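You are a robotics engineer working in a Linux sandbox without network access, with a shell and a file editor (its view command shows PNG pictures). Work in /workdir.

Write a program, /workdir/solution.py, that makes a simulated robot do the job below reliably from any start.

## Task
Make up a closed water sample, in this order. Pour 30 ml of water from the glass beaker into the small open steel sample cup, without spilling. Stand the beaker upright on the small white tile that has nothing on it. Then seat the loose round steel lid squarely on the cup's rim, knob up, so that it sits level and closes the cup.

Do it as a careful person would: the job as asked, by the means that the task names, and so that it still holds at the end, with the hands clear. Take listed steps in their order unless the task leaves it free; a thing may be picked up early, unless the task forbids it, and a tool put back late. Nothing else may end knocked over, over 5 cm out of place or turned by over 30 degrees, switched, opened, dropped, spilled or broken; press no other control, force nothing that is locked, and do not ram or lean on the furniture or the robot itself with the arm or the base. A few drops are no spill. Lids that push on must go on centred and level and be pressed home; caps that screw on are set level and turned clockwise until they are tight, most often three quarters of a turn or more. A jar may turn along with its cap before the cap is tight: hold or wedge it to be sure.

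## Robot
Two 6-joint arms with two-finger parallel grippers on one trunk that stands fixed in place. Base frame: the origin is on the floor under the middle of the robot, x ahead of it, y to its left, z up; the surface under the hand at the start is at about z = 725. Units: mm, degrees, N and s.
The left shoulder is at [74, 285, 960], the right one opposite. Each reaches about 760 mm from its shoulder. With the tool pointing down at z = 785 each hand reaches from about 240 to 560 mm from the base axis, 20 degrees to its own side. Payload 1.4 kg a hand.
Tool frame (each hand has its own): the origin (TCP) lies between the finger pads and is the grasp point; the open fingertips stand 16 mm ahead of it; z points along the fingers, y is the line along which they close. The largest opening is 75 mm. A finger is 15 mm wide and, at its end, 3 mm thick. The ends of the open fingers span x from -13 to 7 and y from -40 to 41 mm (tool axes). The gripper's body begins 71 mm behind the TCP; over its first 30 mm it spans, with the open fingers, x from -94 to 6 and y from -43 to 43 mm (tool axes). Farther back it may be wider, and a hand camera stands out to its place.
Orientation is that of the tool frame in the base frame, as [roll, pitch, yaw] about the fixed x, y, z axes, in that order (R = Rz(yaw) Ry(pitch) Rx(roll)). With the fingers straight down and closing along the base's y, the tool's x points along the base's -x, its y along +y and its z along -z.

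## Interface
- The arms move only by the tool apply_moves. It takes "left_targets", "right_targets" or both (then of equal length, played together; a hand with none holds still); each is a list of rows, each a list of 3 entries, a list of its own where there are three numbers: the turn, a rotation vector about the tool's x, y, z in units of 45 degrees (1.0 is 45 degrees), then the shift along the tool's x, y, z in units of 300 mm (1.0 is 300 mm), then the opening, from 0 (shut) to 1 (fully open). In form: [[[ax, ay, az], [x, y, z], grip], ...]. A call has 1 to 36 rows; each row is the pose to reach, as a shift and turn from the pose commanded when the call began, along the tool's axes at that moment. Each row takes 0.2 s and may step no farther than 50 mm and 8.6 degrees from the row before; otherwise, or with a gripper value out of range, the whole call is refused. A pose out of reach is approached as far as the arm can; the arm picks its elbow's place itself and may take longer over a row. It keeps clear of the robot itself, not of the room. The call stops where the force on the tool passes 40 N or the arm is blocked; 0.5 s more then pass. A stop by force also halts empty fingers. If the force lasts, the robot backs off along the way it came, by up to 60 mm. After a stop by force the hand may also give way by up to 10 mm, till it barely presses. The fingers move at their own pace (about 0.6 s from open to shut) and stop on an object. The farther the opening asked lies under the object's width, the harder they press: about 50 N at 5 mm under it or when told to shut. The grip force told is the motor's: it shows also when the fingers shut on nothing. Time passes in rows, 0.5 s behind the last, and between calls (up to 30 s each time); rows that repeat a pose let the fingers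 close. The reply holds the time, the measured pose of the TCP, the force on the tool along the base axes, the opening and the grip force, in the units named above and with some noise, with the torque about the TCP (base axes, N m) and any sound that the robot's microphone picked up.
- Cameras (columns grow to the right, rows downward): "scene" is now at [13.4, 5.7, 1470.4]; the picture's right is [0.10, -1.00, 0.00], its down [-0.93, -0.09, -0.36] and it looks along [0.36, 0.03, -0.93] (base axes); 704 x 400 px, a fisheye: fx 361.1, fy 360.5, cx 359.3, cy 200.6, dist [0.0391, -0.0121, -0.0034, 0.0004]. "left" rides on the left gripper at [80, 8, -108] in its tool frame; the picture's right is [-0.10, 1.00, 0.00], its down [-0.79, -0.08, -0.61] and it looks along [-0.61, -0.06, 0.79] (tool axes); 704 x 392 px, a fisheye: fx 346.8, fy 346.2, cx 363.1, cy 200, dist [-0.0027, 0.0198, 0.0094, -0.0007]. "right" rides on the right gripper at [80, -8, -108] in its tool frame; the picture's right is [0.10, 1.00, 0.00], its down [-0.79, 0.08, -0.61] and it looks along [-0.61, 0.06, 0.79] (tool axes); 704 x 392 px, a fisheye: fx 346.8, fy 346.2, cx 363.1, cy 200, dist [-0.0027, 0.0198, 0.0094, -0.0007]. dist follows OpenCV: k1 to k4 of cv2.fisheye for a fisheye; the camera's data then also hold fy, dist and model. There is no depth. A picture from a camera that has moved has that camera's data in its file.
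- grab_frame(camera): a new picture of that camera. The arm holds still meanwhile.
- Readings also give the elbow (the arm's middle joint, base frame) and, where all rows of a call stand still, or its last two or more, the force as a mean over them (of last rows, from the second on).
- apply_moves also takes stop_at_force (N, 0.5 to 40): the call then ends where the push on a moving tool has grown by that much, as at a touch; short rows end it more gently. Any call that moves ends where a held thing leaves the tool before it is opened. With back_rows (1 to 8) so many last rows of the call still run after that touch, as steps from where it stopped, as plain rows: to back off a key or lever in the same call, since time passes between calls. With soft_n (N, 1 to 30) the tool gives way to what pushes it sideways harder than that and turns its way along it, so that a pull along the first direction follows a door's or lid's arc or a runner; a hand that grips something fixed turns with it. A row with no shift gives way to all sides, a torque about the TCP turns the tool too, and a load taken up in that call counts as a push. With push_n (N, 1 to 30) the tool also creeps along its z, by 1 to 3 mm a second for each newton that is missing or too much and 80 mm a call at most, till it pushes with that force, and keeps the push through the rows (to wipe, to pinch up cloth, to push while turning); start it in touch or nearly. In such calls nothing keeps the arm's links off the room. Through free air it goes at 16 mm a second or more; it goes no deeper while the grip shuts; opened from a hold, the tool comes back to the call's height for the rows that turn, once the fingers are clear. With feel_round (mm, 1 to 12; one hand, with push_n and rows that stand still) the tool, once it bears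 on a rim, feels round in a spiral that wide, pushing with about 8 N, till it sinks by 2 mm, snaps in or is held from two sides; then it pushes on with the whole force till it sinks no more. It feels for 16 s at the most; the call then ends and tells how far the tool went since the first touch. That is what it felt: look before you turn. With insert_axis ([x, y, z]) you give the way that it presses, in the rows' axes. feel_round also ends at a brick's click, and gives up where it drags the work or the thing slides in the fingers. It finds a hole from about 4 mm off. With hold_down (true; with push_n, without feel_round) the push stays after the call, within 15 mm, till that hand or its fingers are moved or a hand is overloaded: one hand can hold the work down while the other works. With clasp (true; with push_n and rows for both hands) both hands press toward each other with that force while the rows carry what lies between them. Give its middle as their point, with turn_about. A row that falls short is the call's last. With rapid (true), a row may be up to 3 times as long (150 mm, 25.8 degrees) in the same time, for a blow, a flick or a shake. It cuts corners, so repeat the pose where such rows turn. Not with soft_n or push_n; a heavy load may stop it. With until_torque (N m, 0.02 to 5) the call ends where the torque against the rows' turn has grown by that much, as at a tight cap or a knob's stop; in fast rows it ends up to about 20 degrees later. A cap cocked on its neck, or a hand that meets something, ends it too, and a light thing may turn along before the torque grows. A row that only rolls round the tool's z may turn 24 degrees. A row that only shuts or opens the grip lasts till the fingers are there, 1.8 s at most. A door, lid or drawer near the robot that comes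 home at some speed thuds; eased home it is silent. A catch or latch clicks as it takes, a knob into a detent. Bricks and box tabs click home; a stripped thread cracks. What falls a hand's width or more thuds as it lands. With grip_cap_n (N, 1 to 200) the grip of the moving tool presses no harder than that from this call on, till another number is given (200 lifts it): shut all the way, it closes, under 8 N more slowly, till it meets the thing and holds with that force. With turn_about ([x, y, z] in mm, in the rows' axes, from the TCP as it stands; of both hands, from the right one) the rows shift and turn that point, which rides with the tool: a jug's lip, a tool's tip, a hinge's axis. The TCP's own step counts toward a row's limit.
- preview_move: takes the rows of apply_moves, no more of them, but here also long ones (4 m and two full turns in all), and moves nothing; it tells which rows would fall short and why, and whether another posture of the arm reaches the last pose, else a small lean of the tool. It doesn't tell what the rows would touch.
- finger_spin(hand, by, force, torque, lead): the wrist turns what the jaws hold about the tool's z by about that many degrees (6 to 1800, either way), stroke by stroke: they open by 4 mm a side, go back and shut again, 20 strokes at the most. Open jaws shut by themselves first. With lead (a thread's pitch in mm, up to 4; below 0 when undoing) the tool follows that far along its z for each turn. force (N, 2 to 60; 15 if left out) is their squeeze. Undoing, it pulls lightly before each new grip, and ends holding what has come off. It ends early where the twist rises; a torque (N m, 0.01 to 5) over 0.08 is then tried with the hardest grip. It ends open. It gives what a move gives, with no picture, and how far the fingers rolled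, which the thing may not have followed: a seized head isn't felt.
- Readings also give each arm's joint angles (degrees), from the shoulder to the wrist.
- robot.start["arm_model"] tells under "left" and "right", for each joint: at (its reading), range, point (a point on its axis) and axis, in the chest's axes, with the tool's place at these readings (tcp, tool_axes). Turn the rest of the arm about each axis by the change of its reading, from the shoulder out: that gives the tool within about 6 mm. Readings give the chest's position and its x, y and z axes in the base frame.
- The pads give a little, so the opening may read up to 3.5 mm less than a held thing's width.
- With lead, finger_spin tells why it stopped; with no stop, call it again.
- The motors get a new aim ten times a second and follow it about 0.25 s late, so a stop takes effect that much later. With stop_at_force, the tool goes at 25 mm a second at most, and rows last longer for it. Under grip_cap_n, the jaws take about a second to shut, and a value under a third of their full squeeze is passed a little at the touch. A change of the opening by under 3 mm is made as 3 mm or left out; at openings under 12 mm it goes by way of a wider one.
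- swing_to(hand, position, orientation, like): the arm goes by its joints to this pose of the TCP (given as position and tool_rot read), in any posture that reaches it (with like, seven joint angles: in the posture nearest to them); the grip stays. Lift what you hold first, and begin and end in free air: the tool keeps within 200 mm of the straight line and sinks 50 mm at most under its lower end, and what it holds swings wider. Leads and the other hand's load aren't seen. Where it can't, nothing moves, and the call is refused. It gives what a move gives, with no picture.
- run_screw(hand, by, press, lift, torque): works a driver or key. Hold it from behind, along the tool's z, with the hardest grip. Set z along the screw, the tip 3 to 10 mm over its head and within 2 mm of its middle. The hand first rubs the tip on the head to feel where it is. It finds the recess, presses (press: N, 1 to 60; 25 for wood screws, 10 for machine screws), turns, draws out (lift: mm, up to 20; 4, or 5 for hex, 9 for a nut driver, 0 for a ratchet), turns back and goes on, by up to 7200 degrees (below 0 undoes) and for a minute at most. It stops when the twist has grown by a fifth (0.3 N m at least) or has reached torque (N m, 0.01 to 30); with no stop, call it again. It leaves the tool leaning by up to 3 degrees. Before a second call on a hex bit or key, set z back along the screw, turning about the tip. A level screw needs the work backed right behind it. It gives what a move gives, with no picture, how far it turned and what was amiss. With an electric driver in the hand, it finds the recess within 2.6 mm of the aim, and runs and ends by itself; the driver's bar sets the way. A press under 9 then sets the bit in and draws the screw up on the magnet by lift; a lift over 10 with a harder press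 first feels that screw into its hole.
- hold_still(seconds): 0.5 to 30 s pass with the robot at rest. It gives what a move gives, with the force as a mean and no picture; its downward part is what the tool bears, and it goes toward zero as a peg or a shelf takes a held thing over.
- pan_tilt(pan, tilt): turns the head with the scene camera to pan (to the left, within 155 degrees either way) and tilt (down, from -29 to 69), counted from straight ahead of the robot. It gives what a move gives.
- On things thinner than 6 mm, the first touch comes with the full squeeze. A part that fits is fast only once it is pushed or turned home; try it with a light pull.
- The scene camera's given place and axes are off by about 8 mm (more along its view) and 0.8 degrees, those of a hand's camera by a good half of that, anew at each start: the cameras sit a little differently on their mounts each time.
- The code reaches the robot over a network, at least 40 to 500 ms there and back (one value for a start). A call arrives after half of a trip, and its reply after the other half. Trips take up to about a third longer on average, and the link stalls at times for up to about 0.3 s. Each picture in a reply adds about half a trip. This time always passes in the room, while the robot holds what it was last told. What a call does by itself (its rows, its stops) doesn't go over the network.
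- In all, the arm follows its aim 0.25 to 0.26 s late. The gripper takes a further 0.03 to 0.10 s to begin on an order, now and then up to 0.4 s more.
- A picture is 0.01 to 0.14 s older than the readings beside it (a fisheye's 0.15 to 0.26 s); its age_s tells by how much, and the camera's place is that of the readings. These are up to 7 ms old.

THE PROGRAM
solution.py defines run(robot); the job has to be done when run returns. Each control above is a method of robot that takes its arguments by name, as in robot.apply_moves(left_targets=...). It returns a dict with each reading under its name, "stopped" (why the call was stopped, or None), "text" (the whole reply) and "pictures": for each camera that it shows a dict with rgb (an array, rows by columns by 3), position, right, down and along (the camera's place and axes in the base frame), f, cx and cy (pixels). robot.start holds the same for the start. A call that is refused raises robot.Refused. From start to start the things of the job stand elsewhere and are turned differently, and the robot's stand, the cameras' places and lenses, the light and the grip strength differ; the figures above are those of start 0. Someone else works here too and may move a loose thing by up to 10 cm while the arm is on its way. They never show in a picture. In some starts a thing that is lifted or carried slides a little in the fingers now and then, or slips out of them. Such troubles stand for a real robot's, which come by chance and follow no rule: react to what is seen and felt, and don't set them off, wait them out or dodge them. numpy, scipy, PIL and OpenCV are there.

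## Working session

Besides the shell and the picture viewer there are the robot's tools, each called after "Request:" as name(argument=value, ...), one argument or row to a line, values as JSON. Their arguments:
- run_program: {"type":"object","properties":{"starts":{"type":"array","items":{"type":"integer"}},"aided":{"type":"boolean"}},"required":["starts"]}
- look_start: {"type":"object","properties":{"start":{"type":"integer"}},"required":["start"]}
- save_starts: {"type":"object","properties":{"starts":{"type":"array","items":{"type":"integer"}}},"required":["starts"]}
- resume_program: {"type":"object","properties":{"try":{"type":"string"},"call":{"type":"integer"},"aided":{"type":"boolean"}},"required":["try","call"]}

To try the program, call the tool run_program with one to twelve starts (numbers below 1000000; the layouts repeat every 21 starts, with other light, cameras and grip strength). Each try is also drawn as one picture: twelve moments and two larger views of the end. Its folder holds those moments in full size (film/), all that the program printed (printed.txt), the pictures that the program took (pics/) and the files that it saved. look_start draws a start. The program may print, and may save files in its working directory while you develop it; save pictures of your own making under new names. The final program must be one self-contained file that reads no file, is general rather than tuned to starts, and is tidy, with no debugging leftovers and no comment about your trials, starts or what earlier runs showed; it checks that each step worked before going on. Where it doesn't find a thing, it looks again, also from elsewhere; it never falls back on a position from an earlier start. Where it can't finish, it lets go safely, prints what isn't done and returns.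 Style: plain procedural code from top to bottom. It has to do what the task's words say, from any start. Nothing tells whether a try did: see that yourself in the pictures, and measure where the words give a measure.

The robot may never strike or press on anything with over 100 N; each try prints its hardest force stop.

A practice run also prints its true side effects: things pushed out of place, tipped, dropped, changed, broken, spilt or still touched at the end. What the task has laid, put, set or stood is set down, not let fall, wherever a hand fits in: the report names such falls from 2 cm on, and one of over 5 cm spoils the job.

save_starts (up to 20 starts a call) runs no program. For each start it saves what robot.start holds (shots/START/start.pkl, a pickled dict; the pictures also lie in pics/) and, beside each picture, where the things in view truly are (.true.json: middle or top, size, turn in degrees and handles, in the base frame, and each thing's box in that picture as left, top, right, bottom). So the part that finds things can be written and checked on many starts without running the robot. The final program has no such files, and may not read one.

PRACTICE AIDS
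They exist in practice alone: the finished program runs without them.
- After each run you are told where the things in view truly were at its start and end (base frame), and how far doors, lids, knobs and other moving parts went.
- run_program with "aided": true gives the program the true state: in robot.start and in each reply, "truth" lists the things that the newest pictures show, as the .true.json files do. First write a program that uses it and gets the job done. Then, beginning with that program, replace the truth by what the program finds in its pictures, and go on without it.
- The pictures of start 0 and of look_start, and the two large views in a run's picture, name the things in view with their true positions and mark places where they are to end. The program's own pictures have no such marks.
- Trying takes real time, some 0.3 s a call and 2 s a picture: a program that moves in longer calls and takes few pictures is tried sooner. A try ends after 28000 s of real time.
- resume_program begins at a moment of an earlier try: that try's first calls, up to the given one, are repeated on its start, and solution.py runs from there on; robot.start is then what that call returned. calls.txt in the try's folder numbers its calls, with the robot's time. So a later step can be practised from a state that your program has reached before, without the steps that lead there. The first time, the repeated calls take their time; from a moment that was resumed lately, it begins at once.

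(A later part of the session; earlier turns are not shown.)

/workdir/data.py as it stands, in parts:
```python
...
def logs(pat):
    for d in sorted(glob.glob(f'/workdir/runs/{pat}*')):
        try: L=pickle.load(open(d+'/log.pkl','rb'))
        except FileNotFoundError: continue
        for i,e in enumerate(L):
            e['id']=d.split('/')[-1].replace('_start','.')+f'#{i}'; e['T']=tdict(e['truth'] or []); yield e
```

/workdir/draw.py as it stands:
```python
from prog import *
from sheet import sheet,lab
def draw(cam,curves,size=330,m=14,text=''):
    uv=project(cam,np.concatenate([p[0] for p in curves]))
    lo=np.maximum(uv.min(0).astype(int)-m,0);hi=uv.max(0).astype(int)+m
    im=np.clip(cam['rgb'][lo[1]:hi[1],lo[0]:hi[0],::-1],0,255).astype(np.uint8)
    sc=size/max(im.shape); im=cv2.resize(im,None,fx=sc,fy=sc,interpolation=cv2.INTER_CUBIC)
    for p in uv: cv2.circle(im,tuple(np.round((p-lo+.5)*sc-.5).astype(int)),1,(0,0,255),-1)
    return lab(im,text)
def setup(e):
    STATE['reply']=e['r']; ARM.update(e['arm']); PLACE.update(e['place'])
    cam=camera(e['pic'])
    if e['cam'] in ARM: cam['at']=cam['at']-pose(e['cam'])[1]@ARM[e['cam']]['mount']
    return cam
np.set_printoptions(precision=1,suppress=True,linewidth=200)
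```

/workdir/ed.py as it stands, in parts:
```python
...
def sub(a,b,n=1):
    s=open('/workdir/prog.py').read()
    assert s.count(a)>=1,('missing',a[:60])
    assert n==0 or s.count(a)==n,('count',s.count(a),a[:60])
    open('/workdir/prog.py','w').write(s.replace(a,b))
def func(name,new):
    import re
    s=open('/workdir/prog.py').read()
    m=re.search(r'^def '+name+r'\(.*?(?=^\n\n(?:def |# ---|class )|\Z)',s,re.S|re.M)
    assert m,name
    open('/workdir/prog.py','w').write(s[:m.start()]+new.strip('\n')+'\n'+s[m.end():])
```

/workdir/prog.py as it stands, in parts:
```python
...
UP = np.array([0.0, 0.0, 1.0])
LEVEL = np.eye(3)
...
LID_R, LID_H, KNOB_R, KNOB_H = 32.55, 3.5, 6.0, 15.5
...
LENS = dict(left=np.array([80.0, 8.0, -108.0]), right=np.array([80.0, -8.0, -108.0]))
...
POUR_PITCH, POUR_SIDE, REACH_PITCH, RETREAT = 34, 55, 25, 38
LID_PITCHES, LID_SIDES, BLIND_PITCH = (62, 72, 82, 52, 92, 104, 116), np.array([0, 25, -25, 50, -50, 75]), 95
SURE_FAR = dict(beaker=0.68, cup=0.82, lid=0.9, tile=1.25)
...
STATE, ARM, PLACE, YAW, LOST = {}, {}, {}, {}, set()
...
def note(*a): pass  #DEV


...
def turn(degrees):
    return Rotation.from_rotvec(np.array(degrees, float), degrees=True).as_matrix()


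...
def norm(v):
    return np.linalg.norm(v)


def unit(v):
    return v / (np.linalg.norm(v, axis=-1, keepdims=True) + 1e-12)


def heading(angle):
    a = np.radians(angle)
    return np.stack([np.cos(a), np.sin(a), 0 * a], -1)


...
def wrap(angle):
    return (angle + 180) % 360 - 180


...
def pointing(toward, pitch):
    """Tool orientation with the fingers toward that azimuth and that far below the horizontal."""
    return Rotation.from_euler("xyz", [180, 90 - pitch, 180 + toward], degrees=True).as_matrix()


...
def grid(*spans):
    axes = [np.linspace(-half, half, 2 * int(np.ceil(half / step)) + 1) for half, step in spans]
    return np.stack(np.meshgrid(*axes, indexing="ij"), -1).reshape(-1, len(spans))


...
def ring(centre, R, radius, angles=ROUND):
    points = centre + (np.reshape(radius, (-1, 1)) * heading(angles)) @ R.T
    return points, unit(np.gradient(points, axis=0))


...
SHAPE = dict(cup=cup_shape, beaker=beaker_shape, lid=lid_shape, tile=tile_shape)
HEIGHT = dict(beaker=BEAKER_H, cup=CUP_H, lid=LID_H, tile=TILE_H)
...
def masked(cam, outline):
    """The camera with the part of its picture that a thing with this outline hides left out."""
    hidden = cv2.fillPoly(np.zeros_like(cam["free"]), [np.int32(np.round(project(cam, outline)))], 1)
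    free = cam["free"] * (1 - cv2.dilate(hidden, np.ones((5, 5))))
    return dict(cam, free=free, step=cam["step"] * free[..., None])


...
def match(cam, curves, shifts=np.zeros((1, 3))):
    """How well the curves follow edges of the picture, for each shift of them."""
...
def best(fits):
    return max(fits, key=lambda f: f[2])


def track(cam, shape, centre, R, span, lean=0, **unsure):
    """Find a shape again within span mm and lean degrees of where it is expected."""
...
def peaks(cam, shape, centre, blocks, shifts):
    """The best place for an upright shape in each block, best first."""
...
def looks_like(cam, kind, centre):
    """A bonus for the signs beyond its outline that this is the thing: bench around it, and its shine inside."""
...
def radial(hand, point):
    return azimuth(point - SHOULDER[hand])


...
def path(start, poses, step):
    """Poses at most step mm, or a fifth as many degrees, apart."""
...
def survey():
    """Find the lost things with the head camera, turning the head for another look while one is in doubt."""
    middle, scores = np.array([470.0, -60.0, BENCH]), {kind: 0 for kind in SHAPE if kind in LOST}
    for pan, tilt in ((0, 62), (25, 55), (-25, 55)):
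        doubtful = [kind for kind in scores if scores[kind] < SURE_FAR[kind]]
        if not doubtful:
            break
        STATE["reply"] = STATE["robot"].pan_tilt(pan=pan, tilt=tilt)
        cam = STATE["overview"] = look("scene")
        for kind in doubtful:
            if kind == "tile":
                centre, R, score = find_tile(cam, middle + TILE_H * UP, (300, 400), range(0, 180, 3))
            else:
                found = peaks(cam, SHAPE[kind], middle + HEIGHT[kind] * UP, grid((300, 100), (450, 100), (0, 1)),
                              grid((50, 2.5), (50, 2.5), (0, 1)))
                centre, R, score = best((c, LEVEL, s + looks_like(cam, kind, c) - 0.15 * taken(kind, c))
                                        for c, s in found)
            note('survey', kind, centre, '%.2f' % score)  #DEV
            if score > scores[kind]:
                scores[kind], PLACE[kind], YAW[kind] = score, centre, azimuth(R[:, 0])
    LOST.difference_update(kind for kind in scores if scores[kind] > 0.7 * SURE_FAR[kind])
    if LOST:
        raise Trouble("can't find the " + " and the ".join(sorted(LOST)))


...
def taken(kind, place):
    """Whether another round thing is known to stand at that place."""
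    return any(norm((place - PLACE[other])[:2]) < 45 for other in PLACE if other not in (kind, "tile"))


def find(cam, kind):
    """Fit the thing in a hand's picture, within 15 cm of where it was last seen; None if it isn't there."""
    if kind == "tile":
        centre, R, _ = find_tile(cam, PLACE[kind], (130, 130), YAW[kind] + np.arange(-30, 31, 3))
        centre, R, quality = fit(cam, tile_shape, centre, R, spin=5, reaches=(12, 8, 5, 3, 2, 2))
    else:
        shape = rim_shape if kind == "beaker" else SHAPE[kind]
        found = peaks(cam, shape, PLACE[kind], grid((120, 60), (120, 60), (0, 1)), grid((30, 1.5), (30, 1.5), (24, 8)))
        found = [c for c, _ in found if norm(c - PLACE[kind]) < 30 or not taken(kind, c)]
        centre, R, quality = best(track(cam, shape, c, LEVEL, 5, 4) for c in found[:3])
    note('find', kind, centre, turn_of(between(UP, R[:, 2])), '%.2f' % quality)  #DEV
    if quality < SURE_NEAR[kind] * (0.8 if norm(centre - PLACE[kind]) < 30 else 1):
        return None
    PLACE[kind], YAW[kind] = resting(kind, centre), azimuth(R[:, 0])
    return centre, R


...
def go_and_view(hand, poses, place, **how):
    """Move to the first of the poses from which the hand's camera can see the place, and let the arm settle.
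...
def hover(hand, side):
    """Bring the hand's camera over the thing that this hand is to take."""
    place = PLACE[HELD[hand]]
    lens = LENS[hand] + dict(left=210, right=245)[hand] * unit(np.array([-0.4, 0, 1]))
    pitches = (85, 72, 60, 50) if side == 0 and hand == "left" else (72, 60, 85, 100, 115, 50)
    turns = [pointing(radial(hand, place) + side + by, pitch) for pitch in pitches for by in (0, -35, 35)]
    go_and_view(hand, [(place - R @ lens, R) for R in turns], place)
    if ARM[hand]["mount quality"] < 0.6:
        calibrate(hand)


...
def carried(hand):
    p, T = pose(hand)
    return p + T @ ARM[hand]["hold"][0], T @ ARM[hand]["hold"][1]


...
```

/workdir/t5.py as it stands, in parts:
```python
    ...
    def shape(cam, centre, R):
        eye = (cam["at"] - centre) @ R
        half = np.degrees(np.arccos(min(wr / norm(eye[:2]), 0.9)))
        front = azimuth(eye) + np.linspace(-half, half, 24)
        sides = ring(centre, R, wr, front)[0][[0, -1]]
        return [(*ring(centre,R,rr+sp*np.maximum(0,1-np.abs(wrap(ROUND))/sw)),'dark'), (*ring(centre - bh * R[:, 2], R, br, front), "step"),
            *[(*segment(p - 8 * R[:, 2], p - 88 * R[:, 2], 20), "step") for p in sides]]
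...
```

```bash
cd /workdir && cat ed.py && python3 - <<'E'
from ed import *
func('peaks','''def peaks(cam, shape, centre, R, blocks, shifts):
    """The best place for a shape turned by R in each block, with its score."""
    found = []
    for block in centre + blocks:
        score = match(cam, shape(cam, block, R), shifts)
        found.append((block + shifts[score.argmax()], R, score.max()))
    return found
''')
sub('''                found = peaks(cam, SHAPE[kind], middle + HEIGHT[kind] * UP, grid((300, 100), (450, 100), (0, 1)),
                              grid((50, 2.5), (50, 2.5), (0, 1)))
                centre, R, score = best((c, LEVEL, s + looks_like(cam, kind, c) - 0.15 * taken(kind, c))
                                        for c, s in found)''','''                found = peaks(cam, SHAPE[kind], middle + HEIGHT[kind] * UP, LEVEL,
                              grid((300, 100), (450, 100), (0, 1)), grid((50, 2.5), (50, 2.5), (0, 1)))
                centre, R, score = best((c, R, s + looks_like(cam, kind, c) - 0.15 * taken(kind, c))
                                        for c, R, s in found)''')
sub('''        shape = rim_shape if kind == "beaker" else SHAPE[kind]
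        found = peaks(cam, shape, PLACE[kind], grid((120, 60), (120, 60), (0, 1)), grid((30, 1.5), (30, 1.5), (24, 8)))
        found = [c for c, _ in found if norm(c - PLACE[kind]) < 30 or not taken(kind, c)]
        centre, R, quality = best(track(cam, shape, c, LEVEL, 5, 4) for c in found[:3])
''','''        shape, found = rim_shape if kind == "beaker" else SHAPE[kind], []
        for sag in (turn(lean * cam["R"][:, 0]) for lean in (-6, 0, 6)):
            found += peaks(cam, shape, cam["at"] + sag @ (PLACE[kind] - cam["at"]), sag,
                           grid((120, 60), (120, 60), (0, 1)), grid((30, 1.5), (30, 1.5), (16, 8)))
        found = [(c, R, score + 0.1 * (norm(c - PLACE[kind]) < 45)) for c, R, score in found
                 if norm(c - PLACE[kind]) < 30 or not taken(kind, c)]
        found.sort(key=lambda f: -f[2])
        centre, R, quality = best(track(cam, shape, c, R, 5, 4) for c, R, _ in found[:6])
''')
sub('''    lens = LENS[hand] + dict(left=210, right=245)[hand] * unit(np.array([-0.4, 0, 1]))
    pitches = (85, 72, 60, 50) if side == 0 and hand == "left" else (72, 60, 85, 100, 115, 50)
    turns = [pointing(radial(hand, place) + side + by, pitch) for pitch in pitches for by in (0, -35, 35)]
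    go_and_view(hand, [(place - R @ lens, R) for R in turns], place)
''','''    spots = [LENS[hand] + (dict(left=210, right=245)[hand] + more) * unit(np.array([-0.4, 0, 1]))
             for more in (0, 45, 90)]
    pitches = (85, 72, 60) if side == 0 and hand == "left" else (72, 60, 85, 100, 115)
    turns = [pointing(radial(hand, place) + side + by, pitch) for pitch in pitches for by in (0, -35, 35)]
    go_and_view(hand, [(place - R @ spot, R) for spot in spots for R in turns], place)
''')
sub('np.array([0, 25, -25, 50, -50, 75]), 95','np.array([0, 25, -25, 50, -50, 75]), 65')
E
cat > t_find.py <<'E'
from draw import *
import prog,data,time,sys
from multiprocessing import Pool
def one(e):
    old=[n for n in e['notes'] if n[0]=='find']
    if not old or old[0][1]=='tile': return
    old=old[0]; kind=old[1]
    cam=setup(e)
    if e['tag']=='lay_lid': cam=masked(cam, ring(*carried("right"), LID_R)[0])
    got=[]
    prog.note=lambda *a: got.append(a)
    t=time.process_time(); f=find(cam,kind); t=time.process_time()-t
    n=got[-1]
    flag='DIFF' if norm(n[2]-old[2])>2.5 or norm(n[3]-old[3])>1.5 else ''
    return f"{e['id']} {e['tag']} {kind} old {old[2]} {old[3][:2]} {old[4]} new {n[2]} {n[3][:2]} {n[4]} {'ok' if f else 'NONE'} {t:.1f}s {flag}"
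if __name__=='__main__':
    cv2.setNumThreads(1)
    es=(e for p in sys.argv[1:] for e in data.logs(p) if e['tag'] in('look_down','watch','lay_lid'))
    with Pool(4) as P:
        for r in P.imap(one,es):
            if r: print(r,flush=True)
E
nproc; OMP_NUM_THREADS=1 OPENBLAS_NUM_THREADS=1 timeout 560 python3 t_find.py 032 031 027 022_start12 > view/find.txt; wc -l view/find.txt; grep -E 'DIFF|NONE' view/find.txt | cut -c1-200; tail -3 view/find.txt
```

```text
import sys
def sub(a,b,n=1):
    s=open('/workdir/prog.py').read()
    assert s.count(a)>=1,('missing',a[:60])
    assert n==0 or s.count(a)==n,('count',s.count(a),a[:60])
    open('/workdir/prog.py','w').write(s.replace(a,b))
def func(name,new):
    import re
    s=open('/workdir/prog.py').read()
    m=re.search(r'^def '+name+r'\(.*?(?=^\n\n(?:def |# ---|class )|\Z)',s,re.S|re.M)
    assert m,name
    open('/workdir/prog.py','w').write(s[:m.start()]+new.strip('\n')+'\n'+s[m.end():])
2
188 view/find.txt
032.30#6 look_down beaker old [374.  -18.6 813.4] [1.1 0.7] 0.39 new [369.3 -13.6 816.9] [-6.1 -7.4] 0.63 ok 1.8s DIFF
032.33#4 look_down beaker old [794.5 216.3 795.9] [ 0.7 -0.6] 0.25 new [641.6 172.9 794.1] [2.6 7.4] 0.44 ok 1.6s DIFF
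032.33#6 look_down beaker old [706.6 174.2 811.8] [-4.3  1.1] 0.26 new [642.3 175.  794.7] [2.4 7.5] 0.43 ok 1.6s DIFF
032.33#7 look_down beaker old [724.4 132.6 809.6] [-0.4 -0.7] 0.31 new [638.2 174.5 804.5] [5.6 6.7] 0.42 ok 1.5s DIFF
032.33#8 look_down beaker old [757.8 209.6 792.4] [1.5 5.9] 0.27 new [644.  171.1 795.5] [2.9 7.3] 0.45 ok 1.5s DIFF
032.33#12 look_down beaker old [770.2 220.  807. ] [ 3.6 -0.8] 0.28 new [642.4 172.6 793.3] [2.3 7. ] 0.43 ok 1.6s DIFF
032.33#13 look_down beaker old [719.8 176.  805.4] [-6.2  0.8] 0.30 new [641.  172.6 794.7] [2.5 8. ] 0.45 ok 1.5s DIFF
032.33#14 look_down beaker old [715.2 129.3 813.5] [-0.8  0. ] 0.30 new [642.8 175.6 799.5] [2.4 7.3] 0.37 ok 1.6s DIFF
032.33#15 look_down beaker old [649.   46.7 834.8] [1.1 1.5] 0.27 new [643.  172.2 796.6] [2.7 6.1] 0.41 ok 1.4s DIFF
032.33#19 look_down beaker old [714.  177.1 807.8] [-6.2  1. ] 0.28 new [641.5 173.2 793.4] [2.4 7.6] 0.44 ok 1.7s DIFF
032.33#20 look_down beaker old [721.7 175.7 805.7] [-5.9  0.9] 0.30 new [642.1 172.5 794.6] [2.3 7.5] 0.49 ok 1.7s DIFF
032.33#21 look_down beaker old [722.1 131.6 810.9] [-1.8 -0.5] 0.31 new [637.1 173.  806. ] [3.5 5.2] 0.36 ok 1.5s DIFF
032.33#22 look_down beaker old [648.4  48.9 835.8] [1.  1.1] 0.29 new [643.7 171.1 795.6] [2.3 7. ] 0.47 ok 1.5s DIFF
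032.33#26 look_down beaker old [721.6 177.5 806.3] [-7.3  0.4] 0.30 new [640.9 173.3 794.1] [2.6 7.8] 0.45 ok 1.5s DIFF
032.33#27 look_down beaker old [740.8 176.7 796.1] [-6.8 -1. ] 0.30 new [643.  172.5 793.6] [2.2 7. ] 0.48 ok 1.5s DIFF
032.33#28 look_down beaker old [722.5 131.4 809. ] [ 0.7 -0.5] 0.30 new [639.5 175.  802.8] [4.9 6.7] 0.39 ok 1.6s DIFF
032.33#29 look_down beaker old [691.6 216.9 830.1] [-5.8  7.1] 0.28 new [644.  171.  795.8] [2.  6.1] 0.48 ok 1.5s DIFF
032.33#33 look_down beaker old [778.3 218.8 802.7] [ 2.7 -1.8] 0.29 new [641.3 172.9 793.9] [2.5 7.5] 0.43 ok 1.7s DIFF
032.33#34 look_down beaker old [727.9 175.4 801.6] [-5.1  0.3] 0.28 new [643.4 172.4 793.2] [2.3 6.9] 0.49 ok 1.5s DIFF
032.33#35 look_down beaker old [727.7 133.2 808.2] [-0.8 -1. ] 0.32 new [638.4 174.6 804.3] [5.3 6.8] 0.37 ok 1.5s DIFF
032.33#36 look_down beaker old [774.1  96.5 820.8] [-4.5  3.5] 0.20 new [644.3 170.5 795.1] [2.8 7.1] 0.47 ok 1.8s DIFF
032.37#3 look_down beaker old [537.4 167.5 821. ] [-1.9 -4.8] 0.50 new [535.3 168.5 823.1] [ 0.2 -1.2] 0.50 ok 1.6s DIFF
032.37#14 look_down beaker old [403.9 210.2 819.6] [-5.  -3.3] 0.55 new [405.2 209.9 816.9] [-5.1 -6.6] 0.55 ok 1.7s DIFF
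027.12#15 look_down beaker old [470.2 212.  796.6] [-2.7  3.6] 0.57 new [470.6 211.8 796.6] [-1.3  5.5] 0.57 ok 1.6s DIFF
027.12#64 look_down beaker old [672.9 199.7 804.9] [-0.3 -0.4] 0.24 new [473.3 214.  791.6] [-3.1  2.3] 0.52 ok 1.7s DIFF
027.15#73 lay_lid cup old [378.4  10.8 767.6] [-3.4  3.7] 0.27 new [288.7  23.4 785.6] [-4.5 -1.9] 0.21 NONE 3.0s DIFF
027.15#75 lay_lid cup old [377.6  11.4 771.1] [-3.5  4.4] 0.26 new [ 192.5 -105.4  768.5] [ 3.9 -4.3] 0.24 NONE 3.0s DIFF
027.15#77 lay_lid cup old [378.5  11.6 791.7] [-2.6  4.8] 0.28 new [ 192.3 -107.9  765.4] [ 4.4 -0.1] 0.25 NONE 2.9s DIFF
027.15#81 lay_lid cup old [322.   30.5 762.8] [-2.4  1.2] 0.22 new [258.2  40.7 778.6] [0.5 5. ] 0.22 NONE 3.0s DIFF
027.15#83 lay_lid cup old [396.5  -3.4 779.5] [-3.9  5.2] 0.26 new [396.5  -3.4 779.5] [-3.9  5.2] 0.26 NONE 3.1s 
027.15#85 lay_lid cup old [309.1  19.8 790.9] [0.2 5.5] 0.21 new [319.5  32.4 769.1] [-2.1  3.4] 0.21 NONE 3.0s DIFF
027.15#89 lay_lid cup old [259.   41.7 776.5] [3.7 6.2] 0.21 new [323.   31.5 760. ] [1.3 3.1] 0.22 NONE 2.8s DIFF
027.15#91 lay_lid cup old [396.8  -3.8 772.9] [-4.1  4.7] 0.27 new [254.4  38.2 784.6] [6.4 3.2] 0.23 NONE 3.0s DIFF
027.15#93 lay_lid cup old [395.9  -3.6 786.8] [-3.9  5.3] 0.27 new [257.9  52.  781.4] [5.3 4.5] 0.21 NONE 2.7s DIFF
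027.15#97 lay_lid cup old [322.4  32.3 760.7] [5.  1.8] 0.22 new [322.4  32.3 760.7] [5.  1.8] 0.22 NONE 3.0s 
027.15#99 lay_lid cup old [303.3  11.1 780.6] [-4.7  1.1] 0.21 new [303.3  11.1 780.6] [-4.7  1.1] 0.21 NONE 3.1s 
027.15#101 lay_lid cup old [395.8  -2.2 787.5] [-6.6  1.6] 0.25 new [304.2  13.9 790. ] [-1.9  2.8] 0.22 NONE 2.9s DIFF
027.20#13 look_down beaker old [398.1 164.1 814.9] [1. 3.] 0.39 new [398.4 163.8 818.6] [-3.  -4.5] 0.62 ok 1.7s DIFF
027.20#14 look_down beaker old [401.5 163.9 810.6] [ 3.6 -6.5] 0.36 new [398.8 163.8 818.4] [-2.9 -5.7] 0.64 ok 1.7s DIFF
022.12#3 look_down beaker old [633.3 170.6 811.5] [-3.7  5.9] 0.40 new [642.2 170.5 800.3] [1.7 6.2] 0.55 ok 1.6s DIFF
022.12#3 look_down beaker old [633.3 170.6 811.5] [-3.7  5.9] 0.40 new [642.2 170.5 800.3] [1.7 6.2] 0.55 ok 1.6s DIFF
022.12#15 look_down beaker old [504.7 201.9 811.9] [1.7 5. ] 0.53 new [504.5 201.9 812.1] [1.7 5.2] 0.53 ok 1.8s 
022.12#26 watch cup old [383.9   2.2 763.3] [-1.4  0.9] 0.81 new [383.9   2.5 763.1] [-1.4  1.2] 0.82 ok 3.4s 
```

```bash
cd /workdir && python3 - <<'E'
from ed import *
sub('''(0.8 if norm(centre - PLACE[kind]) < 30 else 1)''','''(0.8 if norm(centre - PLACE[kind]) < 45 else 1)''')
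E
cat > exp_stale.py <<'E'
import sys; sys.path.insert(0,'/workdir')
import numpy as np, prog, wrap
first=[True]
real=prog.survey
def survey():
    real()
    b=prog.PLACE['beaker']
    if first[0] and not (b[0]>620 or np.hypot(b[0]-427,b[1]-213)<30):
        rng=np.random.default_rng(int(b[0]*7+b[1]*13)%100000)
        for k in ('beaker','cup','tile'):
            for _ in range(50):
                p=prog.PLACE[k]+90*prog.heading(rng.uniform(0,360))
                if p[0]>260 and all(np.linalg.norm((p-prog.PLACE[o])[:2])>100 for o in prog.PLACE if o!=k): break
            prog.note('STALE',k,prog.PLACE[k],'->',p); prog.PLACE[k]=p
    first[0]=False
prog.survey=survey
run=wrap.run
E
cp exp_stale.py solution.py; cp prog.py prog_033.py; python3 -c "import solution"
```

```text
(no output)
```

Request:
run_program(
  starts=[33,27,25,28,31,34,35,39],
  aided=true,
)

```text
start 33: the program ran to its end; ended at 412 s after 447 calls; force stops 0; side effects: none; picture: runs/033_start33/film.png
truly, at the start (base frame, mm): lab beaker middle [650.0, 163.0, 772.0], turned 151.0 degrees; steel sample cup middle [387.0, 9.0, 746.0], turned 91.0 degrees; small white tile middle [672.0, -80.0, 728.0], turned -103.0 degrees; flat cup lid middle [420.0, -239.0, 737.0], turned -17.0 degrees; sixth sample cup rim top [387.0, 9.0, 766.0], turned -24.0 degrees
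truly, at the end (base frame, mm): lab beaker middle [667.0, -22.0, 778.0], turned 118.0 degrees; steel sample cup middle [387.0, 9.0, 746.0], turned 91.0 degrees; small white tile middle [672.0, -80.0, 728.0], turned -103.0 degrees; flat cup lid middle [387.0, 8.0, 776.0], turned 14.0 degrees; sixth sample cup rim top [387.0, 9.0, 766.0], turned -24.0 degrees
truly, parts that move: hot plate dial turns from 0 (shut) to 270 (open) degrees: 0 at the start, 0 to 0 on the way, 0 at the end; lab balance tare button slides from 0 (shut) to 2 (open) mm: -0 at the start, -0 to -0 on the way, -0 at the end; top drawer slides from 0 (shut) to 455 (open) mm: 0 at the start, 0 to 0 on the way, 0 at the end; centrifuge speed knob turns from 0 (shut) to 270 (open) degrees: 0 at the start, 0 to 0 on the way, 0 at the end; second drawer slides from 0 (shut) to 455 (open) mm: 0 at the start, 0 to 0 on the way, 0 at the end
stand_beaker: the tile is out of reach
close_cup: the lid isn't where it was
Done: 29 ml in the closed cup, the beaker on the tile.
real 1338 s

start 27: the program ran to its end; ended at 328 s after 285 calls; force stops 0; side effects: none; picture: runs/033_start27/film.png
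truly, at the start (base frame, mm): lab beaker middle [427.0, 213.0, 772.0], turned 130.0 degrees; steel sample cup middle [416.0, 17.0, 746.0], turned -43.0 degrees; small white tile middle [554.0, -133.0, 728.0], turned -87.0 degrees; flat cup lid middle [338.0, -290.0, 737.0], turned -159.0 degrees; sixth sample cup rim top [416.0, 17.0, 766.0], turned -158.0 degrees; watch glass middle [540.0, -310.0, 730.0], turned -90.0 degrees; test tube middle [515.0, -463.0, 804.0], turned 161.0 degrees; test tube middle [516.0, -493.0, 804.0], turned 161.0 degrees; test tube middle [550.0, -491.0, 804.0], turned 147.0 degrees; test tube middle [518.0, -523.0, 804.0], turned 161.0 degrees; top drawer middle [451.0, -375.0, 616.0], slid to 0.0 (shut 0.0, open 455.0); napkin pack middle [619.0, 373.0, 776.0], turned -81.0 degrees; lab balance tare button middle [716.0, -240.0, 786.0], slid to -0.0 (shut 0.0, open 2.0); test tube middle [556.0, -551.0, 804.0], turned 111.0 degrees; test tube rack middle [540.0, -540.0, 762.0], turned -87.0 degrees; test tube middle [525.0, -583.0, 804.0], turned 110.0 degrees
truly, at the end (base frame, mm): lab beaker middle [560.0, -132.0, 778.0], turned 113.0 degrees; steel sample cup middle [416.0, 17.0, 746.0], turned -43.0 degrees; small white tile middle [554.0, -133.0, 728.0], turned -87.0 degrees; flat cup lid middle [250.0, -292.0, 737.0], turned -154.0 degrees; sixth sample cup rim top [416.0, 17.0, 766.0], turned -158.0 degrees; test tube middle [515.0, -463.0, 804.0], turned 161.0 degrees; test tube middle [516.0, -493.0, 804.0], turned 161.0 degrees; test tube middle [518.0, -523.0, 804.0], turned 161.0 degrees; test tube middle [550.0, -491.0, 804.0], turned 147.0 degrees; test tube middle [525.0, -583.0, 804.0], turned 110.0 degrees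; test tube middle [556.0, -551.0, 804.0], turned 111.0 degrees; test tube rack middle [540.0, -540.0, 762.0], turned -87.0 degrees; test tube middle [557.0, -611.0, 804.0], turned 147.0 degrees; watch glass middle [540.0, -310.0, 730.0], turned -90.0 degrees; napkin pack middle [619.0, 373.0, 776.0], turned -81.0 degrees
truly, parts that move: top drawer slides from 0 (shut) to 455 (open) mm: 0 at the start, 0 to 0 on the way, 0 at the end; lab balance tare button slides from 0 (shut) to 2 (open) mm: -0 at the start, -0 to -0 on the way, -0 at the end; hot plate dial turns from 0 (shut) to 270 (open) degrees: 0 at the start, 0 to 0 on the way, 0 at the end; lab balance side door slides from 0 (shut) to 108 (open) mm: 0 at the start, 0 to 0 on the way, 0 at the end; centrifuge speed knob turns from 0 (shut) to 270 (open) degrees: 0 at the start, 0 to 0 on the way, 0 at the end; second drawer slides from 0 (shut) to 455 (open) mm: 0 at the start, 0 to 0 on the way, 0 at the end
close_cup: the lid isn't where it was
close_cup: the fingers didn't close on the lid
close_cup: the fingers didn't close on the lid
close_cup: the fingers didn't close on the lid
close_cup: the fingers didn't close on the lid
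Not done: seat the lid on the cup
real 1073 s

start 25: the program ran to its end; ended at 266 s after 203 calls; force stops 0; side effects: none; picture: runs/033_start25/film.png
truly, at the start (base frame, mm): lab beaker middle [374.0, 124.0, 772.0], turned 72.0 degrees; steel sample cup middle [327.0, -49.0, 746.0], turned -49.0 degrees; small white tile middle [540.0, -40.0, 728.0], turned 82.0 degrees; flat cup lid middle [283.0, -153.0, 737.0], turned 93.0 degrees; sixth sample cup rim top [327.0, -49.0, 766.0], turned -164.0 degrees; watch glass middle [540.0, -260.0, 730.0], turned -90.0 degrees; test tube middle [515.0, -413.0, 804.0], turned 161.0 degrees; test tube middle [516.0, -443.0, 804.0], turned 161.0 degrees; napkin pack middle [619.0, 423.0, 776.0], turned -81.0 degrees; test tube middle [550.0, -441.0, 804.0], turned 147.0 degrees; test tube middle [518.0, -473.0, 804.0], turned 161.0 degrees; top drawer middle [451.0, -325.0, 616.0], slid to 0.0 (shut 0.0, open 455.0)
truly, at the end (base frame, mm): lab beaker middle [545.0, -34.0, 778.0], turned 99.0 degrees; steel sample cup middle [327.0, -49.0, 746.0], turned -50.0 degrees; small white tile middle [540.0, -40.0, 728.0], turned 82.0 degrees; flat cup lid middle [327.0, -49.0, 776.0], turned 73.0 degrees; sixth sample cup rim top [327.0, -49.0, 766.0], turned -165.0 degrees; test tube middle [515.0, -413.0, 804.0], turned 161.0 degrees; test tube middle [516.0, -443.0, 804.0], turned 161.0 degrees; test tube middle [518.0, -473.0, 804.0], turned 161.0 degrees; test tube middle [525.0, -533.0, 804.0], turned 110.0 degrees; test tube middle [550.0, -441.0, 804.0], turned 147.0 degrees; test tube middle [556.0, -501.0, 804.0], turned 111.0 degrees; test tube rack middle [540.0, -490.0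, 762.0], turned -87.0 degrees; test tube middle [557.0, -561.0, 804.0], turned 147.0 degrees; watch glass middle [540.0, -260.0, 730.0], turned -90.0 degrees; top drawer middle [451.0, -325.0, 616.0], slid to 0.0 (shut 0.0, open 455.0)
truly, parts that move: top drawer slides from 0 (shut) to 455 (open) mm: 0 at the start, 0 to 0 on the way, 0 at the end; lab balance tare button slides from 0 (shut) to 2 (open) mm: -0 at the start, -0 to -0 on the way, -0 at the end; lab balance side door slides from 0 (shut) to 108 (open) mm: 0 at the start, 0 to 0 on the way, 0 at the end; second drawer slides from 0 (shut) to 455 (open) mm: 0 at the start, 0 to 0 on the way, 0 at the end; hot plate dial turns from 0 (shut) to 270 (open) degrees: 0 at the start, 0 to 0 on the way, 0 at the end
pour: the hand's camera doesn't show the beaker
Done: 31 ml in the closed cup, the beaker on the tile.
real 908 s

start 28: the program ran to its end; ended at 296 s after 237 calls; force stops 0; side effects: none; picture: runs/033_start28/film.png
truly, at the start (base frame, mm): lab beaker middle [395.0, 176.0, 772.0], turned -106.0 degrees; steel sample cup middle [353.0, -41.0, 746.0], turned 48.0 degrees; small white tile middle [673.0, 45.0, 728.0], turned -11.0 degrees; flat cup lid middle [435.0, -291.0, 737.0], turned -172.0 degrees; sixth sample cup rim top [353.0, -41.0, 766.0], turned -67.0 degrees
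truly, at the end (base frame, mm): lab beaker middle [660.0, 41.0, 778.0], turned 101.0 degrees; steel sample cup middle [353.0, -41.0, 746.0], turned 48.0 degrees; small white tile middle [673.0, 45.0, 728.0], turned -11.0 degrees; flat cup lid middle [352.0, -42.0, 776.0], turned -131.0 degrees; sixth sample cup rim top [353.0, -41.0, 766.0], turned -67.0 degrees; test tube middle [615.0, -463.0, 804.0], turned 161.0 degrees; test tube middle [616.0, -493.0, 804.0], turned 161.0 degrees; test tube middle [618.0, -523.0, 804.0], turned 161.0 degrees
truly, parts that move: lab balance tare button slides from 0 (shut) to 2 (open) mm: -0 at the start, -0 to -0 on the way, -0 at the end; top drawer slides from 0 (shut) to 455 (open) mm: 0 at the start, 0 to 0 on the way, 0 at the end; lab balance side door slides from 0 (shut) to 108 (open) mm: 0 at the start, 0 to 0 on the way, 0 at the end; hot plate dial turns from 0 (shut) to 270 (open) degrees: 0 at the start, 0 to 0 on the way, 0 at the end; second drawer slides from 0 (shut) to 455 (open) mm: 0 at the start, 0 to 0 on the way, 0 at the end
Done: 29 ml in the closed cup, the beaker on the tile.
real 964 s

start 31: the program ran to its end; ended at 376 s after 240 calls; force stops 0; side effects: none; picture: runs/033_start31/film.png
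truly, at the start (base frame, mm): lab beaker middle [504.0, 83.0, 772.0], turned -115.0 degrees; steel sample cup middle [356.0, -82.0, 746.0], turned -104.0 degrees; small white tile middle [522.0, -88.0, 728.0], turned 13.0 degrees; flat cup lid middle [490.0, -288.0, 737.0], turned -114.0 degrees; sixth sample cup rim top [356.0, -82.0, 766.0], turned 141.0 degrees; napkin pack middle [669.0, 323.0, 776.0], turned -81.0 degrees
truly, at the end (base frame, mm): lab beaker middle [517.0, -95.0, 778.0], turned 92.0 degrees; steel sample cup middle [356.0, -82.0, 746.0], turned -104.0 degrees; small white tile middle [522.0, -88.0, 728.0], turned 13.0 degrees; flat cup lid middle [356.0, -83.0, 776.0], turned -81.0 degrees; sixth sample cup rim top [356.0, -82.0, 766.0], turned 141.0 degrees; test tube middle [565.0, -513.0, 804.0], turned 161.0 degrees; test tube middle [566.0, -543.0, 804.0], turned 161.0 degrees; test tube middle [568.0, -573.0, 804.0], turned 161.0 degrees; test tube middle [600.0, -541.0, 804.0], turned 147.0 degrees; test tube middle [575.0, -633.0, 804.0], turned 110.0 degrees; watch glass middle [590.0, -360.0, 730.0], turned -90.0 degrees; test tube middle [606.0, -601.0, 804.0], turned 111.0 degrees
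truly, parts that move: hot plate dial turns from 0 (shut) to 270 (open) degrees: 0 at the start, 0 to 0 on the way, 0 at the end; lab balance tare button slides from 0 (shut) to 2 (open) mm: -0 at the start, -0 to -0 on the way, -0 at the end; top drawer slides from 0 (shut) to 455 (open) mm: 0 at the start, 0 to 0 on the way, 0 at the end; second drawer slides from 0 (shut) to 455 (open) mm: 0 at the start, 0 to 0 on the way, 0 at the end
Done: 28 ml in the closed cup, the beaker on the tile.
real 1159 s

start 34: the program ran to its end; ended at 322 s after 256 calls; force stops 0; side effects: none; picture: runs/033_start34/film.png
truly, at the start (base frame, mm): lab beaker middle [424.0, 155.0, 772.0], turned 167.0 degrees; steel sample cup middle [378.0, -39.0, 746.0], turned -85.0 degrees; small white tile middle [522.0, -60.0, 728.0], turned 88.0 degrees; flat cup lid middle [390.0, -255.0, 737.0], turned -21.0 degrees; sixth sample cup rim top [378.0, -39.0, 766.0], turned 160.0 degrees; test tube middle [515.0, -413.0, 804.0], turned 161.0 degrees; watch glass middle [540.0, -260.0, 730.0], turned -90.0 degrees; test tube middle [516.0, -443.0, 804.0], turned 161.0 degrees; test tube middle [550.0, -441.0, 804.0], turned 147.0 degrees; test tube middle [518.0, -473.0, 804.0], turned 161.0 degrees; top drawer middle [451.0, -325.0, 616.0], slid to 0.0 (shut 0.0, open 455.0); test tube middle [556.0, -501.0, 804.0], turned 111.0 degrees; test tube rack middle [540.0, -490.0, 762.0], turned -87.0 degrees; napkin pack middle [619.0, 423.0, 776.0], turned -81.0 degrees; test tube middle [525.0, -533.0, 804.0], turned 110.0 degrees; lab balance tare button middle [716.0, -190.0, 786.0], slid to -0.0 (shut 0.0, open 2.0)
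truly, at the end (base frame, mm): lab beaker middle [523.0, -60.0, 778.0], turned 75.0 degrees; steel sample cup middle [378.0, -39.0, 746.0], turned -85.0 degrees; small white tile middle [522.0, -60.0, 728.0], turned 88.0 degrees; flat cup lid middle [377.0, -39.0, 776.0], turned -19.0 degrees; sixth sample cup rim top [378.0, -39.0, 766.0], turned 160.0 degrees; test tube middle [515.0, -413.0, 804.0], turned 161.0 degrees; test tube middle [516.0, -443.0, 804.0], turned 161.0 degrees; test tube middle [518.0, -473.0, 804.0], turned 161.0 degrees; test tube middle [525.0, -533.0, 804.0], turned 110.0 degrees; test tube middle [550.0, -441.0, 804.0], turned 147.0 degrees; test tube middle [556.0, -501.0, 804.0], turned 111.0 degrees; test tube rack middle [540.0, -490.0, 762.0], turned -87.0 degrees; test tube middle [557.0, -561.0, 804.0], turned 147.0 degrees; watch glass middle [540.0, -260.0, 730.0], turned -90.0 degrees; top drawer middle [451.0, -325.0, 616.0], slid to 0.0 (shut 0.0, open 455.0)
truly, parts that move: top drawer slides from 0 (shut) to 455 (open) mm: 0 at the start, 0 to 0 on the way, 0 at the end; lab balance tare button slides from 0 (shut) to 2 (open) mm: -0 at the start, -0 to -0 on the way, -0 at the end; hot plate dial turns from 0 (shut) to 270 (open) degrees: 0 at the start, 0 to 0 on the way, 0 at the end; second drawer slides from 0 (shut) to 455 (open) mm: 0 at the start, 0 to 0 on the way, 0 at the end; lab balance side door slides from 0 (shut) to 108 (open) mm: 0 at the start, 0 to 0 on the way, 0 at the end; centrifuge speed knob turns from 0 (shut) to 270 (open) degrees: 0 at the start, 0 to 0 on the way, 0 at the end
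close_cup: the lid isn't where it was
Done: 32 ml in the closed cup, the beaker on the tile.
real 1042 s

start 35: the program ran to its end; ended at 459 s after 340 calls; force stops 0; side effects: none; picture: runs/033_start35/film.png
truly, at the start (base frame, mm): lab beaker middle [433.0, 158.0, 772.0], turned -111.0 degrees; steel sample cup middle [298.0, -60.0, 746.0], turned 144.0 degrees; small white tile middle [596.0, -53.0, 728.0], turned 101.0 degrees; flat cup lid middle [421.0, -241.0, 737.0], turned 143.0 degrees; sixth sample cup rim top [298.0, -60.0, 766.0], turned 29.0 degrees; watch glass middle [590.0, -260.0, 730.0], turned -90.0 degrees; test tube middle [565.0, -413.0, 804.0], turned 161.0 degrees; test tube middle [566.0, -443.0, 804.0], turned 161.0 degrees
truly, at the end (base frame, mm): lab beaker middle [599.0, -51.0, 778.0], turned 93.0 degrees; steel sample cup middle [298.0, -60.0, 746.0], turned 144.0 degrees; small white tile middle [596.0, -53.0, 728.0], turned 101.0 degrees; flat cup lid middle [299.0, -61.0, 776.0], turned 179.0 degrees; sixth sample cup rim top [298.0, -60.0, 766.0], turned 29.0 degrees; test tube middle [565.0, -413.0, 804.0], turned 161.0 degrees; test tube middle [566.0, -443.0, 804.0], turned 161.0 degrees; test tube middle [568.0, -473.0, 804.0], turned 161.0 degrees; test tube middle [575.0, -533.0, 804.0], turned 110.0 degrees; test tube middle [600.0, -441.0, 804.0], turned 147.0 degrees; test tube middle [606.0, -501.0, 804.0], turned 111.0 degrees; test tube rack middle [590.0, -490.0, 762.0], turned -87.0 degrees; test tube middle [607.0, -561.0, 804.0], turned 147.0 degrees
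truly, parts that move: lab balance tare button slides from 0 (shut) to 2 (open) mm: -0 at the start, -0 to -0 on the way, -0 at the end; top drawer slides from 0 (shut) to 455 (open) mm: 0 at the start, 0 to 0 on the way, 0 at the end; second drawer slides from 0 (shut) to 455 (open) mm: 0 at the start, 0 to 0 on the way, 0 at the end; hot plate dial turns from 0 (shut) to 270 (open) degrees: 0 at the start, 0 to 0 on the way, 0 at the end
pour: the hand's camera doesn't show the beaker
pour: the left arm was stopped: stopped in row 5 (left hand): the held thing left the tool; the commanded pose is now the measured one
stand_beaker: the hand's camera doesn't show the tile
Done: 30 ml in the closed cup, the beaker on the tile.
real 1329 s

start 39: the program ran to its end; ended at 299 s after 227 calls; force stops 0; side effects: none; picture: runs/033_start39/film.png
truly, at the start (base frame, mm): lab beaker middle [407.0, -16.0, 772.0], turned 122.0 degrees; steel sample cup middle [412.0, -167.0, 746.0], turned 71.0 degrees; small white tile middle [570.0, -122.0, 728.0], turned 96.0 degrees; flat cup lid middle [368.0, -296.0, 737.0], turned -74.0 degrees; sixth sample cup rim top [412.0, -167.0, 766.0], turned -44.0 degrees; test tube middle [565.0, -513.0, 804.0], turned 161.0 degrees; napkin pack middle [669.0, 323.0, 776.0], turned -81.0 degrees; watch glass middle [590.0, -360.0, 730.0], turned -90.0 degrees
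truly, at the end (base frame, mm): lab beaker middle [564.0, -110.0, 778.0], turned 95.0 degrees; steel sample cup middle [413.0, -166.0, 746.0], turned 71.0 degrees; small white tile middle [570.0, -122.0, 728.0], turned 96.0 degrees; flat cup lid middle [413.0, -166.0, 776.0], turned -52.0 degrees; sixth sample cup rim top [413.0, -166.0, 766.0], turned -44.0 degrees; test tube middle [565.0, -513.0, 804.0], turned 161.0 degrees; test tube middle [566.0, -543.0, 804.0], turned 161.0 degrees; test tube middle [568.0, -573.0, 804.0], turned 161.0 degrees; test tube middle [600.0, -541.0, 804.0], turned 147.0 degrees; test tube middle [575.0, -633.0, 804.0], turned 110.0 degrees; watch glass middle [590.0, -360.0, 730.0], turned -90.0 degrees; test tube middle [606.0, -601.0, 804.0], turned 111.0 degrees; test tube rack middle [590.0, -590.0, 762.0], turned -87.0 degrees
truly, parts that move: top drawer slides from 0 (shut) to 455 (open) mm: 0 at the start, 0 to 0 on the way, 0 at the end; lab balance tare button slides from 0 (shut) to 2 (open) mm: -0 at the start, -0 to -0 on the way, -0 at the end; second drawer slides from 0 (shut) to 455 (open) mm: 0 at the start, 0 to 0 on the way, 0 at the end; hot plate dial turns from 0 (shut) to 270 (open) degrees: 0 at the start, 0 to 0 on the way, 0 at the end; third drawer slides from 0 (shut) to 455 (open) mm: 0 at the start, 0 to 0 on the way, 0 at the end
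Done: 29 ml in the closed cup, the beaker on the tile.
real 981 s
```

```bash
cd /workdir && grep -n -A60 '^knob' runs/033_start27/notes.txt | cut -c1-190 | head -52; echo; for s in 25 35; do echo == $s; grep -E 'STALE|^find|TROUBLE|survey|SHORT|look_down|watch' runs/033_start$s/notes.txt | cut -c1-150 | head -50; done
```

```text
287:knob 1.6 62
288-   move right [ 334.1 -290.7  802.8] err [ 2.  -0.1  2.1] [-0.1 -0.4 -0.2] F [-0.2, -0.2, -0.9] w 75.0
289-#57 call 168 t=194.5 right take_lid | lid=[250,-292,737]/0/-154
290-  follow lid [ 333.4 -279.   748.2] [ 0.7 -2.9  0. ] 0.08
291-TROUBLE the lid isn't where it was
292-   move right [ 250. -430. 1000.] err [ 0.3 -3.5 -4.1] [0.2 0.9 0.3] F [-4.7, 3.2, -2.9] w 75.0
293-#58 call 171 t=199.5 right calibrate | 
294-mount right [0.4 0.3 0.2] 0.67
295-   move left [ 250.  430. 1000.] err [1.6 0.6 0.8] [ 0.3 -0.3 -0. ] F [-5.6, -2.6, -2.7] w 75.0
296-#59 call 173 t=200.7 left calibrate | 
297-mount left [-0.8  0.6  0.6] 0.63
298-   move right [ 295.1 -285.5  838.7] err [-1.7  3.1 -2.5] [-0.2 -0.1 -0.1] F [2.7, -2.5, 2.5] w 75.0
299-#60 call 178 t=206.6 right look_down | 
300-find lid [ 479.8 -312.8  779.7] [-1.7 -3.7  0. ] 0.66
301-   move right [ 432.7 -303.4  838.7] err [ 1.7 -0.1  1.4] [ 0.   0.1 -0.2] F [-5.9, 0.9, 0.6] w 75.0
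302-#61 call 182 t=212.6 right look_down | 
303-find lid [ 503.5 -313.9  774.8] [-2.  -2.9  0. ] 0.69
304:knob -1.8 62
305-   move right [ 494.9 -311.3  844.6] err [-0.1  0.  -0.4] [0.2 0.2 0.2] F [-4.0, 0.3, 0.3] w 75.0
306-#62 call 187 t=217.7 right take_lid | 
307-  follow lid [ 514.1 -312.7  771. ] [-1.5 -3.2  0. ] 0.71
308-   move right [ 506.8 -311.5  809.8] err [ 0.4 -0.3 -0.2] [0.1 0.1 0.1] F [-3.3, 0.1, 1.3] w 75.0
309-#63 call 189 t=219.7 right take_lid | 
310-  follow lid [ 514.3 -311.8  763.8] [-1.4 -3.1  0. ] 0.70
311-   move right [ 507.7 -311.   790.7] err [-0.8  0.6 -0. ] [-0.1 -0.2  0.1] F [-4.6, 0.9, 2.4] w 75.0
312-#64 call 191 t=221.1 right take_lid | 
313-  follow lid [ 513.5 -311.3  760.4] [-1.3 -3.2  0. ] 0.69
314-   move right [ 506.9 -310.6  785.3] err [ 0.5 -0.4  1.2] [-0.2 -0.1  0.1] F [0.6, -0.2, 1.5] w 75.0
315-TROUBLE the fingers didn't close on the lid
316-   move right [ 250. -430. 1000.] err [-1.  -2.4 -0.8] [-0.8  0.6  0.3] F [2.6, 1.3, -0.4] w 75.0
317-#65 call 200 t=233.5 right calibrate | 
318-mount right [ 0.3 -0.2  0.4] 0.69
319-   move left [ 250.  430. 1000.] err [-0.3 -0.4  0. ] [0. 0. 0.] F [1.8, 1.8, 0.9] w 75.0
320-#66 call 202 t=234.7 left calibrate | 
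321-mount left [-0.9  0.5  0.8] 0.62
322-   move right [ 456.4 -304.4  838.7] err [ 2.3  5.  -4.5] [ 0.5 -0.  -0.3] F [-1.4, 0.0, -0.9] w 75.0
323-#67 call 207 t=241.2 right look_down | 
324-find lid [ 509.2 -312.2  774.8] [-1.6 -3.4  0. ] 0.68
325:knob -1.6 62
326-   move right [ 499.9 -310.1  844.5] err [0.4 0.7 2.7] [-0.1 -0.2  0.2] F [2.2, -0.3, -0.7] w 75.0
327-#68 call 213 t=247.3 right take_lid | 
328-  follow lid [ 514.9 -311.1  770.7] [-1.4 -3.4  0. ] 0.70
329-   move right [ 507.4 -310.   809.6] err [0.4 0.3 1. ] [ 0.2  0.  -0.1] F [-1.4, 0.1, -0.5] w 75.0
330-#69 call 217 t=250.8 right take_lid | 
331-  follow lid [ 514.3 -311.   764.5] [-1.4 -3.1  0. ] 0.70
332-   move right [ 507.7 -310.2  791.4] err [-0.3 -0.5 -0.6] [-0.2  0.1 -0.2] F [-0.2, 0.3, 1.9] w 75.0
333-#70 call 220 t=252.9 right take_lid | 
334-  follow lid [ 513.4 -310.7  761.1] [-1.3 -3.   0. ] 0.69
335-   move right [ 506.9 -310.   786. ] err [1.2 0.3 2.2] [ 0.  -0.1  0. ] F [0.2, -0.3, 1.5] w 75.0
336-TROUBLE the fingers didn't close on the lid
337-   move right [ 250. -430. 1000.] err [-0.1 -3.1  0.8] [-0.9  0.6 -0. ] F [1.1, 0.7, -0.8] w 75.0
338-#71 call 229 t=265.3 right calibrate | 

== 25
#2 call 6 t=6.4 scene survey | 
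survey cup [320. -60. 766.] 0.92
survey beaker [365. 110. 820.] 0.75
survey lid [ 277.5 -162.5  728.5] 0.96
survey tile [530. -52. 731.] 1.96
STALE beaker [365. 110. 820.] -> [454.8 104.7 820. ]
STALE cup [320. -60. 766.] -> [393.4  -7.9 766. ]
STALE tile [530. -52. 731.] -> [449.2 -91.7 731. ]
#3 call 10 t=14.9 left look_down | 
find beaker [335.5 -25.1 817.9] [  0.2 -10.8   0. ] 0.13
#4 call 14 t=19.6 left look_down | 
find beaker [575.  263.5 823.6] [-3.5  4.8  0. ] 0.14
#5 call 18 t=25.6 left look_down | 
find beaker [593.  122.6 842.6] [ 3.9 -1.7  0. ] 0.30
#6 call 22 t=32.7 left look_down | 
find beaker [373.3 121.8 816.7] [-6.2  3.1  0. ] 0.67
TROUBLE the hand's camera doesn't show the beaker
#9 call 29 t=42.9 scene survey | 
survey beaker [365. 110. 820.] 0.76
#10 call 33 t=49.6 left look_down | 
find beaker [369.3 123.1 816.6] [-3.5  0.9  0. ] 0.58
#18 call 64 t=89.3 right watch | beaker=[434,45,827]/1/59
find cup [329.8 -44.8 773.4] [ 5.4 -3.7  0. ] 0.56
#19 call 73 t=107.3 right watch | beaker=[379,2,826]/2/49
find cup [327.6 -39.2 771.9] [ 3.4 -0.1  0. ] 0.87
#50 call 141 t=182.8 right watch | beaker=[430,220,830]/2/118
find tile [548.3 -38.2 749.5] [ 2.3 -1.4  0. ] 0.98
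#56 call 166 t=218.8 right look_down | 
find lid [ 278.3 -141.7  732.6] [3.5 0.3 0. ] 0.86
find cup [322.1 -37.9 769.3] [2.9 0.9 0. ] 0.67
== 35
#2 call 6 t=9.6 scene survey | 
survey cup [300. -55. 766.] 0.97
survey beaker [430. 155. 820.] 0.86
survey lid [ 420.  -235.   728.5] 1.03
survey tile [590. -48. 731.] 1.92
STALE beaker [430. 155. 820.] -> [493.7  91.4 820. ]
STALE cup [300. -55. 766.] -> [ 263.2 -137.1  766. ]
STALE tile [590. -48. 731.] -> [674.3 -79.5 731. ]
#3 call 13 t=19.7 left look_down | 
find beaker [651.4 169.1 842.1] [-8.8 -5.1  0. ] 0.24
#4 call 20 t=25.3 left look_down | 
find beaker [654.  165.4 838.9] [-0.7 -4.1  0. ] 0.25
#5 call 24 t=31.4 left look_down | 
find beaker [628.  133.7 852.3] [-3.9 -4.7  0. ] 0.21
#6 call 28 t=38.5 left look_down | 
find beaker [649.9 188.8 847.1] [-7.  -1.5  0. ] 0.26
TROUBLE the hand's camera doesn't show the beaker
#9 call 35 t=49.0 scene survey | 
survey beaker [430. 155. 820.] 0.86
#10 call 39 t=55.7 left look_down | 
find beaker [426.3 158.2 816.7] [-1.3  0.1  0. ] 0.55
#19 call 78 t=124.2 left look_down | beaker=[434,150,772]/0/78
find beaker [429.6 155.2 817.8] [-1.4  0.6  0. ] 0.61
TROUBLE the left arm was stopped: stopped in row 5 (left hand): the held thing left the tool; the commanded pose is now the measured one
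#30 call 129 t=188.5 left look_down | 
find beaker [422.9 135.5 817.7] [1.4 1.6 0. ] 0.61
#31 call 133 t=193.8 left look_down | 
find beaker [427.8 137.4 817.5] [-1.5  0.5  0. ] 0.61
#40 call 174 t=247.2 right watch | beaker=[325,-133,861]/6/4
find cup [299.  -57.  765.7] [1.1 1.6 0. ] 0.91
#41 call 184 t=265.0 right watch | beaker=[346,-23,862]/5/34
find cup [296.1 -57.5 766.8] [0.9 1.9 0. ] 0.86
#70 call 251 t=341.8 right watch | beaker=[439,230,867]/4/105
find tile [ 753.6 -129.3  739.6] [1.7 0.6 0. ] 0.52
#71 call 256 t=346.6 right watch | beaker=[439,231,867]/4/106
find tile [ 737.2 -127.6  746.5] [-1.6  4.9  0. ] 0.56
#72 call 263 t=352.2 right watch | beaker=[439,231,868]/4/106
find tile [ 746.3 -128.4  745.7] [1.9 1.7 0. ] 0.49
TROUBLE the hand's camera doesn't show the tile
#74 call 271 t=363.0 scene survey | beaker=[441,238,868]/5/107
survey tile [590. -48. 731.] 1.92
#76 call 280 t=375.2 right watch | beaker=[445,240,874]/6/106
find tile [595.9 -51.6 729.5] [0.9 1.3 0. ] 0.98
#82 call 305 t=412.4 right look_down | 
find lid [ 417.6 -239.   725.1] [0.9 1.5 0. ] 0.86
find cup [293.3 -61.  764. ] [0.9 1.7 0. ] 0.81
```

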